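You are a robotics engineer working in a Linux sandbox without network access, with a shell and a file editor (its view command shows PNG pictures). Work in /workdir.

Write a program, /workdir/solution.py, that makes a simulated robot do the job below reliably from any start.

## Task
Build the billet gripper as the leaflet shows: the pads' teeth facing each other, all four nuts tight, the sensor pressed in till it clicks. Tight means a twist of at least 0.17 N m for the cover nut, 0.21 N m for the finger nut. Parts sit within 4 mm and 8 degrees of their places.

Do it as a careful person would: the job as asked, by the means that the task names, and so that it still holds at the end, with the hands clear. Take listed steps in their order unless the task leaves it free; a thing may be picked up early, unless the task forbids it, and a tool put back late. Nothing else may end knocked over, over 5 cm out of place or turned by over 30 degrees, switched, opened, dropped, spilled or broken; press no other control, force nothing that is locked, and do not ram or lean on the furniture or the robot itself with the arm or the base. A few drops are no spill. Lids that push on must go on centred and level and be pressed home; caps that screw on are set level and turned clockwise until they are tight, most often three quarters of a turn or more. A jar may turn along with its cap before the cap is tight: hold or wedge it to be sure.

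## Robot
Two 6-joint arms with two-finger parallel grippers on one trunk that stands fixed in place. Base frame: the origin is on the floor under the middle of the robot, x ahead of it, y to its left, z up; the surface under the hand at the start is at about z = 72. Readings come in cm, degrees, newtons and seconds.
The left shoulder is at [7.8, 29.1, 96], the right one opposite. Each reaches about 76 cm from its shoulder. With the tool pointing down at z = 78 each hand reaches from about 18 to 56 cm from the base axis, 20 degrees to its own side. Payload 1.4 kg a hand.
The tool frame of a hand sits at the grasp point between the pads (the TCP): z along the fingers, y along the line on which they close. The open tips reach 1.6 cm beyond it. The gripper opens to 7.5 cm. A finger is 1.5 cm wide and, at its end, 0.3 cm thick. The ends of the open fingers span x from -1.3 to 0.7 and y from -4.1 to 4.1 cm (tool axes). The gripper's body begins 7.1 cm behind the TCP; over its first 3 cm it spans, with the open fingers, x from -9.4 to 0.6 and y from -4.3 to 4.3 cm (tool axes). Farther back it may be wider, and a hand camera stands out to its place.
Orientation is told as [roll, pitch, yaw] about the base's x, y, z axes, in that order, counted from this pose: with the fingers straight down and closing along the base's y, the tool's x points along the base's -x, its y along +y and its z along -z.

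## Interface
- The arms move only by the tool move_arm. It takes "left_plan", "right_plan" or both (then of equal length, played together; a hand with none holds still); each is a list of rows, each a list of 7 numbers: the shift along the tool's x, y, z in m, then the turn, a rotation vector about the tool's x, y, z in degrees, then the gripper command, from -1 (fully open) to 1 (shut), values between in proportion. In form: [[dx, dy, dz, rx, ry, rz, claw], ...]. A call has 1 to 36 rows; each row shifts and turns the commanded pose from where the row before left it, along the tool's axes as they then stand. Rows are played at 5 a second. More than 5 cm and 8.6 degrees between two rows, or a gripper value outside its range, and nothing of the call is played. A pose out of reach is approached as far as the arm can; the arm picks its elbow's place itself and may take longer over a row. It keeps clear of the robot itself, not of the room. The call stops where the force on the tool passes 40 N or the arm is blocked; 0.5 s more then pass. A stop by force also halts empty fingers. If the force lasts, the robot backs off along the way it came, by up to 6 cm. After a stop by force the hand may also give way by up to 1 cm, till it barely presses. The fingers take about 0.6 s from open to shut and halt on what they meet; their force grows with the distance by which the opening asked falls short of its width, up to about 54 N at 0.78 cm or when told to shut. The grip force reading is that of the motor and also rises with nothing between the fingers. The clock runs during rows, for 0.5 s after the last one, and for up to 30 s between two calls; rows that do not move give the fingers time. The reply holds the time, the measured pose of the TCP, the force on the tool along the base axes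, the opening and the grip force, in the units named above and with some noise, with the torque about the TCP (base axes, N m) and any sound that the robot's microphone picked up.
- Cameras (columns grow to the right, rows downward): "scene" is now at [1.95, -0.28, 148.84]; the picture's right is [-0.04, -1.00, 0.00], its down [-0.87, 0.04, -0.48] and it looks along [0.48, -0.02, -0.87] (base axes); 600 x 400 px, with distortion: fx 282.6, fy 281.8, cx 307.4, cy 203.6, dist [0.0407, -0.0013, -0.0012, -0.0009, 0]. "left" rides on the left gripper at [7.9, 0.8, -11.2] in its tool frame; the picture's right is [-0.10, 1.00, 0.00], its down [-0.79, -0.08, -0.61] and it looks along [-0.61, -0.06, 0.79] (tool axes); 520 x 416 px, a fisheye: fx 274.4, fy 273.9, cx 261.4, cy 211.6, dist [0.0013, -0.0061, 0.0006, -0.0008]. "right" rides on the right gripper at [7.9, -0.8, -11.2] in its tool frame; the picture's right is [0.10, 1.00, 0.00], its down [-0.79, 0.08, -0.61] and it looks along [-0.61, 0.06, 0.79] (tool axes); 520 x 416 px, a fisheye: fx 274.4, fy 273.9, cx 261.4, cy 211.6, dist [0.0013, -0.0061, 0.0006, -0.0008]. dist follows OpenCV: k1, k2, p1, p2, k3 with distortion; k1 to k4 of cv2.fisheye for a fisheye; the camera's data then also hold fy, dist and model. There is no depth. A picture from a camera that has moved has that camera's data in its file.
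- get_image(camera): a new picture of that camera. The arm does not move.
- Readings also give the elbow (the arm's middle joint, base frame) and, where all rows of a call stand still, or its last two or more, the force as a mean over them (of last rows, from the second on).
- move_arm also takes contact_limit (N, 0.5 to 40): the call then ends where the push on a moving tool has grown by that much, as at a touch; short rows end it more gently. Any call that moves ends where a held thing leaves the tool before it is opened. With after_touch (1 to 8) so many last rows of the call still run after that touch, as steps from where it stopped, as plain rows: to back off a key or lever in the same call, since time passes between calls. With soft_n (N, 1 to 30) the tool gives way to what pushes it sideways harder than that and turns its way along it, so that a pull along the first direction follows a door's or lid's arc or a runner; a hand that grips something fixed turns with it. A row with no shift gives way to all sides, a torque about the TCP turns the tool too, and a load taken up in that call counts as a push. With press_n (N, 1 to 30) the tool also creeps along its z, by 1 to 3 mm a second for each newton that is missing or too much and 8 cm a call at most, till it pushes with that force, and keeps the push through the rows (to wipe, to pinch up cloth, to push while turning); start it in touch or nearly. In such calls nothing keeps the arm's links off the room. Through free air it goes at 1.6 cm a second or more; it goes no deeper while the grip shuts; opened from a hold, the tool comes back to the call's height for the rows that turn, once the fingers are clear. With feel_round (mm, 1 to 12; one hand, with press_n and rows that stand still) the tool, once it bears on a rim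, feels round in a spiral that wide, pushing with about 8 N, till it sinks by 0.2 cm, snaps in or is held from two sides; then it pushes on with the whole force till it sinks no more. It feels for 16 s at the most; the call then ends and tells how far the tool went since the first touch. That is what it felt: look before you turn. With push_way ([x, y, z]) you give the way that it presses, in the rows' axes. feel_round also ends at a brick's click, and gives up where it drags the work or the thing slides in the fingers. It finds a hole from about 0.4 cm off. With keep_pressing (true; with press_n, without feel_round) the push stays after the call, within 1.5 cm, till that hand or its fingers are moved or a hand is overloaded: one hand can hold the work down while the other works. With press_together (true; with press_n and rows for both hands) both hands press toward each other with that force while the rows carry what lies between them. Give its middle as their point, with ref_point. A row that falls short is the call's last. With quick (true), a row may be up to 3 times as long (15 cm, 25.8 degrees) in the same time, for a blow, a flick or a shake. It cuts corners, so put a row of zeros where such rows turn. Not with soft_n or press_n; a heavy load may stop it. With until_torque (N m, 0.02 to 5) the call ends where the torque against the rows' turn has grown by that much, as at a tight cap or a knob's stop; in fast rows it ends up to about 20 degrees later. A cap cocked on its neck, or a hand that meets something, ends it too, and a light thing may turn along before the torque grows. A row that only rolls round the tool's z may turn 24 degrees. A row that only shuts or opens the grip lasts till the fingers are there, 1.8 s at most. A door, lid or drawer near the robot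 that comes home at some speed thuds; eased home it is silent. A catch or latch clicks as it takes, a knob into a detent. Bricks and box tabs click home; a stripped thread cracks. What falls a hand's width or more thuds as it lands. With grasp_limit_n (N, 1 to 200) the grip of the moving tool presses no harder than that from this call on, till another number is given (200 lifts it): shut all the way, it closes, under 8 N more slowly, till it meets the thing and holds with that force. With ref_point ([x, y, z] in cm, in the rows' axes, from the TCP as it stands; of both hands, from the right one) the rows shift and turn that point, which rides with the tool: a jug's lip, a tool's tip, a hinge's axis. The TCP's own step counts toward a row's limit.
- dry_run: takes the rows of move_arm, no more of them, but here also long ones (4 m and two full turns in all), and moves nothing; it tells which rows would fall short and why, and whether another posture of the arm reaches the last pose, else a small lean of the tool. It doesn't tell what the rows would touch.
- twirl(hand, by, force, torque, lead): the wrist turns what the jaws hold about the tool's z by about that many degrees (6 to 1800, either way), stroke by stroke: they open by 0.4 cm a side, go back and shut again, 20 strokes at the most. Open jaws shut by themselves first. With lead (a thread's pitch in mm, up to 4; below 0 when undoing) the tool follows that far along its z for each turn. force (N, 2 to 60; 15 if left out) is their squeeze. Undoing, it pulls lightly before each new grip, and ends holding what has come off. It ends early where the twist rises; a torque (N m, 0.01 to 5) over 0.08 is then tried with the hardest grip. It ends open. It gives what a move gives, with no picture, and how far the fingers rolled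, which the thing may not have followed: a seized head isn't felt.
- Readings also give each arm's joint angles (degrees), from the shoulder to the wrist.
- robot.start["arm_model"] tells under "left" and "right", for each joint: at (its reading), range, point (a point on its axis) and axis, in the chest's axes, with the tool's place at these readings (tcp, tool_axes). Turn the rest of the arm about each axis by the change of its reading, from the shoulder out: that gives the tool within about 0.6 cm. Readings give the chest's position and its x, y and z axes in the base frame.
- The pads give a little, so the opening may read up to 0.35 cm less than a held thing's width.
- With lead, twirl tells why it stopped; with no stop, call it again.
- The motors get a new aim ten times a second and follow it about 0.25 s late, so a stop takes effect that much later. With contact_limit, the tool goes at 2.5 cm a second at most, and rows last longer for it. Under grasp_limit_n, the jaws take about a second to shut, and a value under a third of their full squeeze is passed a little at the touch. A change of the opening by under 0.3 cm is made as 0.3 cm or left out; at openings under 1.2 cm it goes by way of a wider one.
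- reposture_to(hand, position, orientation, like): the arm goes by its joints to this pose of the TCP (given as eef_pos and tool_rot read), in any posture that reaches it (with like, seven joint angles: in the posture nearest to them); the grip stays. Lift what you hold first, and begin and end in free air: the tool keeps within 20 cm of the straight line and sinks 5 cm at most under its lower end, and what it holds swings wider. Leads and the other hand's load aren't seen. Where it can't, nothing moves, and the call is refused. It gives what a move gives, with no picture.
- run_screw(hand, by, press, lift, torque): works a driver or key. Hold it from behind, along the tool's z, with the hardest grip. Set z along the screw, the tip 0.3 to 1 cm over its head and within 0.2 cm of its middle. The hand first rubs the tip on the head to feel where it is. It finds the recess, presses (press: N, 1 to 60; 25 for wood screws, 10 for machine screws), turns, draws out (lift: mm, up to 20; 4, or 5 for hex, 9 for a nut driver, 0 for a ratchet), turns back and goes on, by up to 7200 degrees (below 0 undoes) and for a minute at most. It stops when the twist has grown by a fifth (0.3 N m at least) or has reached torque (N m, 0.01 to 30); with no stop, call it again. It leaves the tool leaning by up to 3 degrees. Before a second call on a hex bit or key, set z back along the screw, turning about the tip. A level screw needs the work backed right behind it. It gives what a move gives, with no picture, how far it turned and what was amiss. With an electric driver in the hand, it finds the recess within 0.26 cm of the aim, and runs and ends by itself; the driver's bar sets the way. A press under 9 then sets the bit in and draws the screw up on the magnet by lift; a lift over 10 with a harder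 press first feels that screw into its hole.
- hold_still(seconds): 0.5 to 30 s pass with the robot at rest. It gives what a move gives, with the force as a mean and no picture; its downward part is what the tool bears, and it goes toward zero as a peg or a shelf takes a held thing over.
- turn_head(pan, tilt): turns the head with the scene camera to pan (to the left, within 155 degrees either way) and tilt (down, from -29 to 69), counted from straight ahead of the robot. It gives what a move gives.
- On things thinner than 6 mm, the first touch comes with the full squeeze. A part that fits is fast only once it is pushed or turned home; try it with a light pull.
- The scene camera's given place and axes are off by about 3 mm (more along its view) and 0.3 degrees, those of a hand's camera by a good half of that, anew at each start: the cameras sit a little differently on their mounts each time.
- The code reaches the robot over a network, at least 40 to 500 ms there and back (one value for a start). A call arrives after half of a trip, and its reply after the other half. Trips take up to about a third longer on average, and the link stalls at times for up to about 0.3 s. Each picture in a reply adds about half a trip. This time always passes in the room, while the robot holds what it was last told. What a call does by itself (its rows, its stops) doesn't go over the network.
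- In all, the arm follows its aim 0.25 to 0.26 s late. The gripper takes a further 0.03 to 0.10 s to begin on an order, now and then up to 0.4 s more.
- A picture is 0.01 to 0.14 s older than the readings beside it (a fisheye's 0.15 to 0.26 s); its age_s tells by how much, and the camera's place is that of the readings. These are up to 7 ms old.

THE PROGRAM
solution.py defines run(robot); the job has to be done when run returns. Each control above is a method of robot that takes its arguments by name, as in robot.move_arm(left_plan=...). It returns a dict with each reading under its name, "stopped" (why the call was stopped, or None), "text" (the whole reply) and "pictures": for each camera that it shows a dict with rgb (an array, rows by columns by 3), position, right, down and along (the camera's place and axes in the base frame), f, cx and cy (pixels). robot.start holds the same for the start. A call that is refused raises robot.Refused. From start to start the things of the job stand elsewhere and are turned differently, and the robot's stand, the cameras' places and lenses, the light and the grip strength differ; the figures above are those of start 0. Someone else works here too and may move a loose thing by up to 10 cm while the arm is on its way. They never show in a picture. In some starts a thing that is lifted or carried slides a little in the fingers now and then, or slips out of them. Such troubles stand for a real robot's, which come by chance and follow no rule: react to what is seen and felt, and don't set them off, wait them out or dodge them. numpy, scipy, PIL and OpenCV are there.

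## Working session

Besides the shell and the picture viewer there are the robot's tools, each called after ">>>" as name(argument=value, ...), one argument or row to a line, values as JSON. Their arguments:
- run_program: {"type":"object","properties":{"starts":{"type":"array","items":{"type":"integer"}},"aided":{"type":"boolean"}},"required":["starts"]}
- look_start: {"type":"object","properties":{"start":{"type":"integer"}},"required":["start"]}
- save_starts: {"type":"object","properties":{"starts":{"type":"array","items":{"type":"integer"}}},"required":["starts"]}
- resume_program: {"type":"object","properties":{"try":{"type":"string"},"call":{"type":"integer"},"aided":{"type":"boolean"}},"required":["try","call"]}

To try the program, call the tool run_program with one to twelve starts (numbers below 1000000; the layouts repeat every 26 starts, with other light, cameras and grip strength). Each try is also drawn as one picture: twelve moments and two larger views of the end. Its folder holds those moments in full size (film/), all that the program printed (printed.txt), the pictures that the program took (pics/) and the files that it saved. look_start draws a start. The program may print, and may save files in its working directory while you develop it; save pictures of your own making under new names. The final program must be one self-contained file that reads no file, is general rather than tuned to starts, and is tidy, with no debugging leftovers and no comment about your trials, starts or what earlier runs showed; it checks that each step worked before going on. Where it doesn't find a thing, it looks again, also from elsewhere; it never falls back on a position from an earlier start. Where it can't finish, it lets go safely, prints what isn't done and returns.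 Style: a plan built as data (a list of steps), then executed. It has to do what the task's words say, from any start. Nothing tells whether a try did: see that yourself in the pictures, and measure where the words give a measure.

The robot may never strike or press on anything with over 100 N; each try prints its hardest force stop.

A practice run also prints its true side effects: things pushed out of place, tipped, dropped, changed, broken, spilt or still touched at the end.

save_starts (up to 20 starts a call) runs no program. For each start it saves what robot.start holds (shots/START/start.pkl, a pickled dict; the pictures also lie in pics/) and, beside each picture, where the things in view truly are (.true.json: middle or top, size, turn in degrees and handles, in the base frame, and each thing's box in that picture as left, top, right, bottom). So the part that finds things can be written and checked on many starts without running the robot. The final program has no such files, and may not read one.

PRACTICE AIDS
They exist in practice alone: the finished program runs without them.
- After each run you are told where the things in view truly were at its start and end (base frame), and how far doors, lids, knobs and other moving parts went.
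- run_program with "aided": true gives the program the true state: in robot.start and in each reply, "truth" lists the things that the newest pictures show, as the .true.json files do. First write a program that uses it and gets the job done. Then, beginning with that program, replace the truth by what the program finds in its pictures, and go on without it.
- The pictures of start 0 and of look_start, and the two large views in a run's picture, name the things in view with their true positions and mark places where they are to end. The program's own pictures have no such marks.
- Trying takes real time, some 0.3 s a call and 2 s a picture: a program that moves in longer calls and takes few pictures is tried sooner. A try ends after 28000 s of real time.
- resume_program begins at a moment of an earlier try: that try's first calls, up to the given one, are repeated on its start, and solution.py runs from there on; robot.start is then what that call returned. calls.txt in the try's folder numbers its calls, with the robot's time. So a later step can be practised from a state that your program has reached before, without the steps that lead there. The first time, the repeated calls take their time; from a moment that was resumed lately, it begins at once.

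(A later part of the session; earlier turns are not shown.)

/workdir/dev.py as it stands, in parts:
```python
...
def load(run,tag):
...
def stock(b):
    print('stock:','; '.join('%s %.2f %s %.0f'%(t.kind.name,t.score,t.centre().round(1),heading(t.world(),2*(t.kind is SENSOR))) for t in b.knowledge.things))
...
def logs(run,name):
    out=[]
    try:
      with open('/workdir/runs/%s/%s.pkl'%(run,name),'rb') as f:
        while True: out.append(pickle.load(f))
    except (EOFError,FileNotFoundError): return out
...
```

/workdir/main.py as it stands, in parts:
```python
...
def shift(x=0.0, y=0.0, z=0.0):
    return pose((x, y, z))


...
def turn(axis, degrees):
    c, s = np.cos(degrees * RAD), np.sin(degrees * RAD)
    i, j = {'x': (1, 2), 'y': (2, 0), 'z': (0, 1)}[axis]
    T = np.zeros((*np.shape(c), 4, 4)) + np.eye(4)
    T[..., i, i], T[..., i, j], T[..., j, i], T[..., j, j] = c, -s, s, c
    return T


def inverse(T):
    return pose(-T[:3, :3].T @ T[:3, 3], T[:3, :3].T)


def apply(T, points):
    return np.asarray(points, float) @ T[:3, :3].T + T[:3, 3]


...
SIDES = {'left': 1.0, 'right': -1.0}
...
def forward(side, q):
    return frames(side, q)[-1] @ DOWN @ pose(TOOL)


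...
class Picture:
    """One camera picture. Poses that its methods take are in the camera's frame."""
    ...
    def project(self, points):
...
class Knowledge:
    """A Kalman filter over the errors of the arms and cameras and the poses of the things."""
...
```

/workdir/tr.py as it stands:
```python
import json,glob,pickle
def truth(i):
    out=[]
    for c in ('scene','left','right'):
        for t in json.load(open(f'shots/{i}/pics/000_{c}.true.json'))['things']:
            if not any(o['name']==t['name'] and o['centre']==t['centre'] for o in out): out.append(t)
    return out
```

```bash
cd /workdir && cat > a4.py <<'E'
from dev import *
from scipy.optimize import minimize
from scipy.linalg import block_diag,cho_factor,cho_solve
out=pickle.load(open('a1.pkl','rb')); S=Knowledge.ARM_SIGMAS
def comps(key,F,b=.2,big=.4,L=.3,per=.05):
    PL=[p for p in logs(key[0],'play') if p['arm']==key[1]]
    s=np.zeros(6); st={}; cum=0; last=None
    for p in PL:
        dq=p['q1']-(p['q0'] if last is None else last); last=p['q1']
        s=np.where(np.abs(dq)>3,big*np.sign(dq),np.clip(s+dq/b,-1,1)); cum+=abs(dq[0])/L+per; st[p['c']]=s,cum
    for d in F: d['s'],d['cum']=st[max(c for c in st if c<=d['c'])]
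    K={}
    def lin(f): J=np.vstack([f(d) for d in F]); return J@J.T
    s2=S[2].copy(); s2[0]=0
    K['fixed']=lin(lambda d:np.hstack([d['Jq']@d['E']*np.r_[S[0],S[1],0*s2],d['Jm']*S[4],np.diag([1,1,.2,.001,.001,.03])]))
    K['lag0']=lin(lambda d:d['Jq'][:,:1]*np.tanh(d['lag'][0]/.2)*.1); K['hyst0']=lin(lambda d:d['Jq'][:,:1]*d['s'][0]*.1)
    K['lag']=lin(lambda d:d['Jq']*np.tanh(d['lag']/.2)*s2); K['hyst']=lin(lambda d:d['Jq']*d['s']*s2)
    K['R0']=block_diag(*[d['R0'] for d in F])*.3; K['B']=block_diag(*[d['B'] for d in F])
    Q=np.array([d['q'] for d in F]); path=np.vstack([np.zeros(6),np.cumsum(np.abs(np.diff(Q,axis=0)),0)]); cum=np.array([d['cum'] for d in F])
    for j in range(6):
        J=np.concatenate([d['Jq'][:,j] for d in F]); JJ=np.outer(J,J)
        dp=np.abs(path[:,None]-path[None]); K['pass%d'%j]=JJ*np.kron(np.exp(-dp[...,j]/15-dp.sum(-1)/90-(j==0)*np.abs(cum[:,None]-cum)),np.ones((6,6)))*S[3][j]**2
    return K,np.concatenate([d['y'] for d in F])
def nll(C,w,grad=None):
    t=0; g=dict.fromkeys(grad or [],0.)
    for K,y in C:
        M=sum(K[k]*v for k,v in w.items()); c=cho_factor(M); a=cho_solve(c,y); t+=.5*y@a+np.log(np.diag(c[0])).sum()
        W=cho_solve(c,np.eye(len(y)))-np.outer(a,a)
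        for k in grad: g[k]+=.5*(W*K[k]).sum()*w[k]
    return t,g
def opt(off=(),**kw):
    C=[comps(k,F[:45],**kw) for k,F in out.items()]; base={k:1. for k in C[0][0] if k not in off}; keys=[k for k in base if k not in('R0','fixed')]
    def f(x):
        t,g=nll(C,{**base,**dict(zip(keys,np.exp(x)))},keys); return t,np.array([g[k] for k in keys])
    r=minimize(f,np.zeros(len(keys)),jac=True,method='L-BFGS-B',bounds=[(-9,6)]*len(keys),options=dict(maxiter=15)); print(off,kw,round(r.fun,1),{k:round(float(np.exp(v/2)),2) for k,v in zip(keys,r.x)})
opt(); opt(off=('hyst','hyst0')); opt(off=('lag','lag0')); opt(off=('lag','lag0'),big=1); opt(b=.1); opt(L=3,per=0); opt(L=1,per=.02); opt(off=('hyst','hyst0'),L=1,per=.02)
E
python a4.py
```

```text
() {} -6032.4 {'lag0': 0.67, 'hyst0': 1.0, 'lag': 0.2, 'hyst': 0.15, 'B': 0.43, 'pass0': 1.45, 'pass1': 0.92, 'pass2': 1.26, 'pass3': 0.85, 'pass4': 1.13, 'pass5': 0.63}
('hyst', 'hyst0') {} -6002.9 {'lag0': 0.87, 'lag': 0.18, 'B': 0.42, 'pass0': 1.81, 'pass1': 1.0, 'pass2': 1.3, 'pass3': 0.87, 'pass4': 1.13, 'pass5': 0.65}
('lag', 'lag0') {} -6013.8 {'hyst0': 1.16, 'hyst': 0.12, 'B': 0.42, 'pass0': 1.65, 'pass1': 1.06, 'pass2': 1.34, 'pass3': 0.84, 'pass4': 1.12, 'pass5': 0.68}
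('lag', 'lag0') {'big': 1} -6000.6 {'hyst0': 0.64, 'hyst': 0.01, 'B': 0.42, 'pass0': 1.8, 'pass1': 1.11, 'pass2': 1.35, 'pass3': 0.85, 'pass4': 1.11, 'pass5': 0.7}
() {'b': 0.1} -6026.8 {'lag0': 0.74, 'hyst0': 0.75, 'lag': 0.21, 'hyst': 0.16, 'B': 0.42, 'pass0': 1.51, 'pass1': 0.92, 'pass2': 1.27, 'pass3': 0.85, 'pass4': 1.13, 'pass5': 0.62}
() {'L': 3, 'per': 0} -6040.8 {'lag0': 0.57, 'hyst0': 1.14, 'lag': 0.2, 'hyst': 0.17, 'B': 0.41, 'pass0': 1.74, 'pass1': 0.92, 'pass2': 1.27, 'pass3': 0.87, 'pass4': 1.13, 'pass5': 0.64}
() {'L': 1, 'per': 0.02} -6039.6 {'lag0': 0.61, 'hyst0': 1.06, 'lag': 0.2, 'hyst': 0.15, 'B': 0.42, 'pass0': 1.55, 'pass1': 0.92, 'pass2': 1.27, 'pass3': 0.86, 'pass4': 1.13, 'pass5': 0.64}
('hyst', 'hyst0') {'L': 1, 'per': 0.02} -6002.6 {'lag0': 0.81, 'lag': 0.18, 'B': 0.41, 'pass0': 2.01, 'pass1': 1.01, 'pass2': 1.3, 'pass3': 0.87, 'pass4': 1.11, 'pass5': 0.66}
```

```bash
cd /workdir && tail -22 runs/037_start2/log.txt | cut -c1-200; cat > a5.py <<'E'
from dev import *
b=load('037_start2','5'); print(b.wall); stock(b)
for p in logs('037_start2','play'):
    if p['c']>308: print(p['c'],p['arm'],p['q1'],forward(SIDES[p['arm']],p['q1'])[:3,3],p['load'],p['opening'])
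b=load('037_start1','3'); print(b.wall); stock(b)
E
python a5.py
```

```text
#303 stroke -88 0 2.25 0.35 [0.02, -0.14, 0.31] [-0.   -0.23  0.  ]
#304 stroke -92 0 2.25 0.46 [-0.01, 0.12, 0.43] [-0.01 -0.23  0.02]
Done: left cover nut.
== saved 5 at call 308 time 572.8 real 262
   TRUE cover nut [62.4, 12.1, 72.7] 141.0 0
   TRUE cover nut [50.8, 17.6, 80.3] -163.0 0
  #310 l sees housing q0.53 n103 blur 1.4 surprise 1.7
#310 carry cover nut left 5.58 final Grip(point=(0, 0, 1.05), across=0, width=2.4, cost=0, skew=0, short=0) 55.0 54.95
  #312 l sees housing q0.35 n134 blur 1.5 surprise 1.9
  #312 l sees cover nut q0.41 n72 blur 2.5 surprise 4.8
Trouble: no free way for the left hand.
Trouble: no free way for the left hand.
#323 carry cover nut left 5.59 final Grip(point=(0, 0, 1.05), across=0, width=2.4, cost=0, skew=0, short=0) 55.0 54.95
  #325 l sees cover nut q0.65 n68 blur 2.0 surprise 4.9
#335 pick miss [ 0.08 -0.09  0.02  0.59 -0.27  0.65]
#336 closed 2.25 2.4
  #338 l sees housing q0.56 n178 blur 1.1 surprise 4.1
#338 stroke 56.18 [ 25 -75] -25
Trouble: no free way for the left hand.
Trouble: there is no place for the cover nut.
Not done: right cover nut, left finger, right finger, left finger nut, right finger nut, left pad, right pad, sensor (gave up after 4 tries).
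The hands could not be put away: there is no place for the cover nut.
[array([[104.75,  -6.5 , 104.  ],
       [104.  ,   5.  , 104.  ],
       [102.75,  19.  , 104.  ],
       [101.5 ,  31.25, 104.  ],
       [100.  ,  32.75, 104.  ],
       [ 99.25,  32.75, 104.  ],
       [ 92.  ,  31.  , 104.  ],
       [ 88.  ,  30.  , 104.  ],
       [ 84.25,  29.  , 104.  ],
       [ 74.  ,  26.25, 104.  ],
       [ 70.5 ,  25.25, 104.  ],
       [ 67.5 ,  24.25, 104.  ],
       [ 67.  ,  24.  , 104.  ],
       [ 66.75,  23.75, 104.  ],
       [ 66.75,  22.25, 104.  ],
       [ 67.  ,  19.75, 104.  ],
       [ 67.75,  14.  , 104.  ],
       [ 69.75,  -0.75, 104.  ],
       [ 72.  , -17.  , 104.  ],
       [ 72.25, -17.5 , 104.  ],
       [ 72.75, -17.75, 104.  ],
       [ 74.5 , -18.  , 104.  ],
       [ 80.5 , -18.75, 104.  ],
       [ 90.75, -20.  , 104.  ],
       [ 98.75, -20.75, 104.  ],
       [102.  , -21.  , 104.  ],
       [102.25, -21.  , 104.  ],
       [103.25, -20.  , 104.  ],
       [103.75, -19.  , 104.  ],
       [104.75,  -9.5 , 104.  ]])]
stock: housing 1.00 [50.4 10.2 76.5] 2; finger nut 0.88 [40.2  1.5 72.9] 0; pad 0.86 [ 59.2 -27.1  73. ] -114; pad 0.87 [51.3 -6.9 73. ] -99; finger nut 0.87 [ 35.3 -14.1  72.9] 0; cover 0.88 [50.4 10.2 79.2] 92; piston 0.79 [50.3 10.2 78.3] 2; cover nut 0.85 [50.2 18.8 80.4] 2; cover nut 0.80 [62.  13.4 72.9] 0; finger 0.80 [35.6 27.3 73. ] 142; slider 0.62 [50.3 14.1 79.4] 91; finger 0.74 [55.8 38.3 73. ] 108; sensor 0.73 [ 44.6 -13.8  73. ] 125; block 0.47 [ 73.8 -15.8  73.3] 87; cover 0.44 [70.1 16.5 72.7] 99; slider 0.75 [50.5  6.3 79.4] 91; block 0.66 [ 47.3 -23.1  73.3] 0; slider 0.49 [69.1 25.1 75. ] 15
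309 left [ 22.98  62.41  40.91  59.34 102.11  37.28] [56.53  9.54 84.26] None 7.5
311 left [  7.17  69.52  58.76  23.54  39.21 -58.63] [61.75 12.39 75.34] None 4.49
314 left [  7.06  64.89  58.74  27.97  39.14 -58.74] [61.8  12.48 79.24] None 7.5
317 left [  6.98  60.98  57.01  33.82  39.08 -58.72] [61.66 12.57 83.2 ] None 7.5
319 left [-54.16  13.63  87.12  76.89  89.17  -3.16] [23.58 54.33 98.79] None 7.5
322 left [ 12.37  43.88  62.78  52.15  79.84 -29.57] [55.32 18.37 89.85] None 7.5
324 left [  6.77  68.09  58.29  24.71  39.69 -59.22] [62.31 12.86 76.74] None 4.49
326 left [  6.78  68.69  58.77  23.38  38.73 -59.02] [62.18 12.63 76.24] None 3.99
327 left [  6.82  69.19  58.74  23.53  38.08 -59.12] [61.89 12.48 75.85] None 3.99
328 left [  6.77  69.03  58.76  22.64  38.26 -58.92] [62.25 12.52 76.09] None 3.99
329 left [  6.75  68.65  58.79  23.91  38.49 -58.87] [61.98 12.63 76.23] None 3.99
330 left [  6.82  68.39  59.27  22.88  38.36 -58.83] [62.12 12.51 76.38] None 3.99
332 left [  6.79  71.59  57.39  21.81  38.96 -59.11] [62.4  12.65 74.34] None 3.99
333 left [  6.75  71.58  57.47  22.27  38.78 -59.43] [62.23 12.68 74.28] None 3.99
334 left [  6.78  71.69  57.56  21.53  38.7  -59.35] [62.36 12.61 74.24] None 3.99
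335 left [  6.7   72.03  56.73  22.89  38.04 -59.93] [62.2  12.57 74.27] None 3.99
336 left [  6.71  72.02  56.75  22.76  37.97 -59.88] [62.22 12.54 74.3 ] None 2.25
337 left [  6.51  69.46  56.68  26.53  37.99 -60.15] [62.   12.78 76.32] cover nut 2.25
340 left [  6.57  65.61  55.46  32.4   37.99 -60.17] [61.79 12.74 79.95] cover nut 2.25
342 left [  6.55  62.32  52.61  38.95  37.98 -60.18] [61.66 12.78 83.88] cover nut 2.25
[array([[104.75,  21.25, 104.  ],
       [101.25,  29.75, 104.  ],
       [100.75,  30.75, 104.  ],
       [ 99.5 ,  32.  , 104.  ],
       [ 98.75,  32.  , 104.  ],
       [ 91.25,  30.75, 104.  ],
       [ 79.25,  28.5 , 104.  ],
       [ 74.  ,  27.5 , 104.  ],
       [ 69.  ,  26.5 , 104.  ],
       [ 67.  ,  26.  , 104.  ],
       [ 66.75,  25.75, 104.  ],
       [ 66.5 ,  24.25, 104.  ],
       [ 62.5 ,  -8.75, 104.  ],
       [ 62.  , -14.75, 104.  ],
       [ 62.  , -15.75, 104.  ],
       [ 62.75, -16.  , 104.  ],
       [ 66.75, -17.  , 104.  ],
       [ 78.  , -19.5 , 104.  ],
       [ 87.25, -21.5 , 104.  ],
       [104.75, -25.  , 104.  ]])]
stock: housing 1.00 [51.1  3.8 76.3] -0; finger nut 0.86 [ 51.2 -14.2  72.8] 0; finger nut 0.88 [39.5 -4.5 72.8] 0; pad 0.84 [ 57.5 -17.7  72.8] 56; pad 0.83 [ 54.8 -27.6  72.8] -65; cover nut 0.87 [36.9  4.2 72.7] 0; piston 0.84 [51.   3.8 78.2] -0; slider 0.72 [51.  -0.1 79.3] 89; cover 0.78 [68.5 38.8 72.5] 95; finger 0.77 [39.4 33.7 72.9] 95; finger 0.75 [41.1 23.7 72.9] -169; cover nut 0.66 [ 41.7 -25.1  72.7] 0; sensor 0.74 [ 37.8 -11.2  72.8] -180; block 0.63 [ 47.1 -29.2  73.1] 0; block 0.48 [ 64.2 -14.7  73.1] 82; cover 0.47 [ 71.5 -15.4  72.5] 168; slider 0.48 [69.2 24.5 74.8] 10; block 0.49 [69.4 23.7 73.1] 87; slider 0.70 [51.   7.7 79.2] 89
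```

```bash
cd /workdir && ls runs/037_start2/pics | head -8; ls runs/037_start2/pics | grep scene; python - <<'E'
import cv2,glob
f=sorted(glob.glob('/workdir/runs/037_start2/pics/*scene.png'))
im=cv2.imread(f[1]); print(f[1],im.shape); cv2.imwrite('/workdir/v.png',cv2.resize(im[40:280,120:480],None,fx=3,fy=3,interpolation=cv2.INTER_CUBIC))
E
```

```text
000_left.json
000_left.png
000_right.json
000_right.png
000_scene.json
000_scene.png
001_left.json
001_left.png
000_scene.json
000_scene.png
010_scene.json
010_scene.png
012_scene.json
012_scene.png
158_scene.json
158_scene.png
364_scene.json
364_scene.png
/workdir/runs/037_start2/pics/010_scene.png (400, 600, 3)
```

View /workdir/v.png

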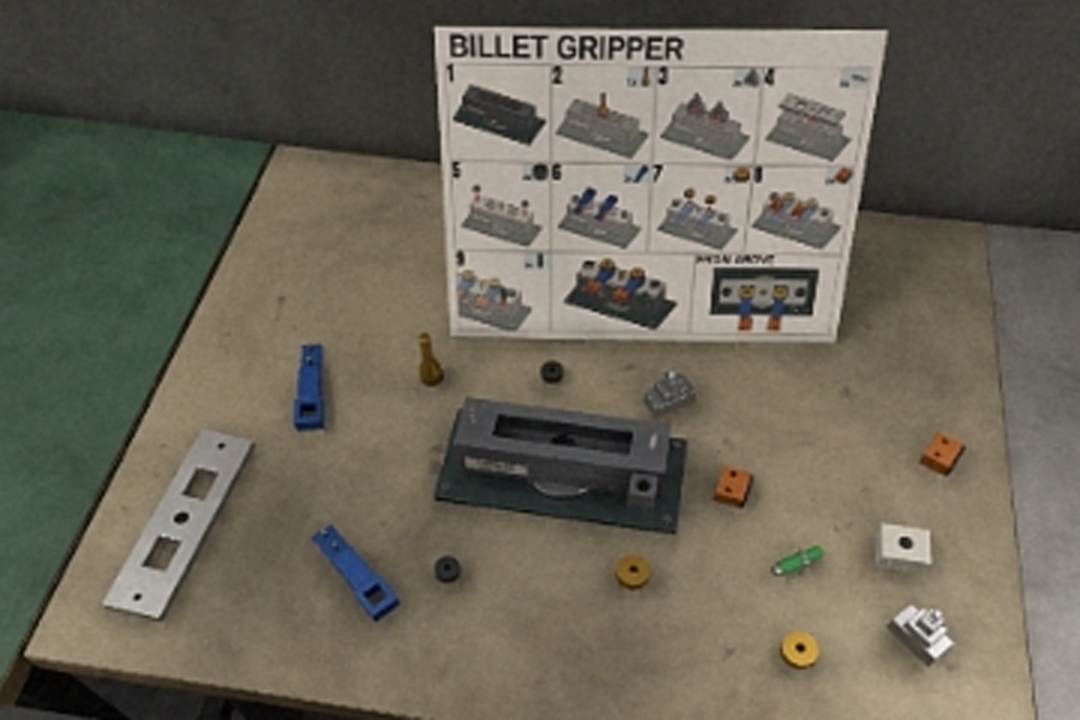

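```bash
cd /workdir && cat > a5.py <<'E'
from dev import *
import json
from scipy.optimize import least_squares
d=json.load(open('runs/037_start2/pics/010_scene.json')); d['rgb']=np.zeros((400,600,3)); d.setdefault('model','pinhole'); p=Picture(d)
U=(np.array([(434,27),(887,31),(836,341),(449,335)])+.5)/3-.5+(120,40)
def pts(x):
    T=shift(x[0],x[1],72)@turn('z',x[2])@turn('y',x[3]); return apply(T,[(0,x[4]/2,x[5]),(0,-x[4]/2,x[5]),(0,-x[4]/2,0),(0,x[4]/2,0)])
r=least_squares(lambda x:(p.project(apply(inverse(p.told),pts(x)))-U).ravel(),[70,3,0,10,42,30]); print(r.x,r.fun,pts(r.x))
E
python a5.py; cat t7.py | head -60; python - <<'E'
import json,glob
for s in range(26):
    f=glob.glob('/workdir/shots/%d/pics/*scene.true.json'%s)[0]; t=json.load(open(f))
    t=t if isinstance(t,list) else t.get('things',t)
    if s==0: print(t[:2], [x['name'] for x in t])
E
```

```text
[69.17  3.19  7.92 31.18 42.28 29.83] [-0.14 -0.09 -0.07  0.09  0.08  0.03  0.16 -0.03] [[ 81.55  26.26  97.52]
 [ 87.38 -15.62  97.52]
 [ 72.08 -17.75  72.  ]
 [ 66.25  24.13  72.  ]]
import pickle,sys,json,time
from main import *
from tr import truth
NM={'wedge piston':PISTON,'cover plate':COVER,'jaw slider':SLIDER,'gripper finger':FINGER,'toothed pad':PAD,'cover nut':COVER_NUT,'finger nut':FINGER_NUT,'jaw sensor':SENSOR}
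H=pickle.load(open('H.pkl','rb'))
def at(x,y,z,a): return shift(x,y,z)@turn('z',a)
SEATS=[(PISTON,at(0,0,2.8,0),3.66)]+[(SLIDER,at(0,g*3.95,4.5,90),1.96) for g in(1,-1)]+[(COVER,at(0,0,6.52,90),3.55)]+[(COVER_NUT,at(0,g*8.62,7.53,0),1.02) for g in(1,-1)]+[(FINGER,at(-3.96,g*3.95,7.55,-90),2.55) for g in(1,-1)]+[(FINGER_NUT,at(0,g*3.95,9.05,0),1.05) for g in(1,-1)]+[(PAD,at(-7.655,g*3.54,8.1,-90*g),1.15) for g in(1,-1)]+[(SENSOR,at(-4.09,-8.22,4.08,0),1.76)]
class R: pass
for i in map(int,sys.argv[1:]):
    r=R(); r.start=pickle.load(open(f'shots/{i}/start.pkl','rb')); K=Knowledge(); arms=[Arm(r,n,K) for n in SIDES]
    h=H[i].copy(); h[2,3]=72; K.add(HOUSING,h); K.add(BLOCK,h@shift(-4.3,-33)); t0=time.time()
    for t in truth(i):
        if t['name'] in NM: k=NM[t['name']]; K.add(k,at(*t['centre'][:2],72,t['yaw']-90*(k is SENSOR))@k.rests[0])
    out=[]
    for k,S,rise in SEATS:
        c=[t for t in K.things if t.kind is k and not t.fitted]
        if not c: out.append(k.name+' unseen'); K.add(k,h@S).fitted=True; continue
        t=c[0]; ob=Obstacles([o for o in K.things if o is not t],[],72)
        p=plan_carry(k,t.pose,h@S,rise,[],arms,ob)
        if p is None or p.cost>7:
            sp=[apply(h,(x,y,0)) for x in(-14,-22) for y in(-24,-12,0,12,24)]+[apply(h,(0,y,0)) for y in(-24,24)]
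            rel=[at(*s,a)@k.rests[0] for s in sp for a in (range(0,k.period(k.rests[0]),20) or [0])]
            p=plan_carry(k,t.pose,h@S,rise,rel,arms,ob)
        if p is None:
            a=[site_costs(k,[t.pose],a,grasps(k),ob,3)[0].min() for a in arms]; b=[site_costs(k,[h@S],a,grasps(k),ob,rise+.5)[0].min() for a in arms]
            o2=Obstacles([o for o in K.things if o.fitted or o.kind in(HOUSING,BLOCK)],[],72); c=[site_costs(k,[t.pose],a,grasps(k),o2,2.5)[0].min() for a in arms]; out.append('**%s NONE src %.1f (alone %.1f) seat %.1f at %s r%.0f yaw%.0f rel%s**'%(k.name,min(a),min(c),min(b),t.centre()[:2].round(),min(np.hypot(*(t.centre()-shoulder(g))[:2]) for g in(1,-1)),np.arctan2(*t.pose[1::-1,2*(k is SENSOR)])/RAD,apply(inverse(h),t.centre())[:2].round()))
        elif p.cost>6: out.append('%s%s%s%.0f/%.0f'%(k.name[0]+k.name[-1],p.arm.name[0].upper(),'' if p.final else '~',tilt_of(p.source.tool),p.cost)+('(g%.1f)'%p.grasp.grip.cost if p.grasp.grip.cost>1.9 else ''))
        t.pose=h@S; t.fitted=True
    print(i,' '.join(out),'%.0fs'%(time.time()-t0))
[{'name': 'wedge piston', 'centre': [43.3, 30.2, 75.4], 'size': [2.5, 2.5, 6.8], 'yaw': 148.0, 'tilt': 0, 'foot_top_z': [72.0, 78.8]}, {'name': 'cover plate', 'centre': [57.0, 30.2, 72.5], 'size': [20.0, 5.6, 1.0], 'yaw': -58.0, 'tilt': 0, 'foot_top_z': [72.0, 73.0], 'box': [172, 176, 181, 190]}] ['wedge piston', 'cover plate', 'jaw slider', 'gripper finger', 'toothed pad', 'jaw slider', 'gripper finger', 'toothed pad', 'cover nut', 'finger nut', 'cover nut', 'finger nut', 'jaw sensor', 'short billet', 'short billet', 'short billet']
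```

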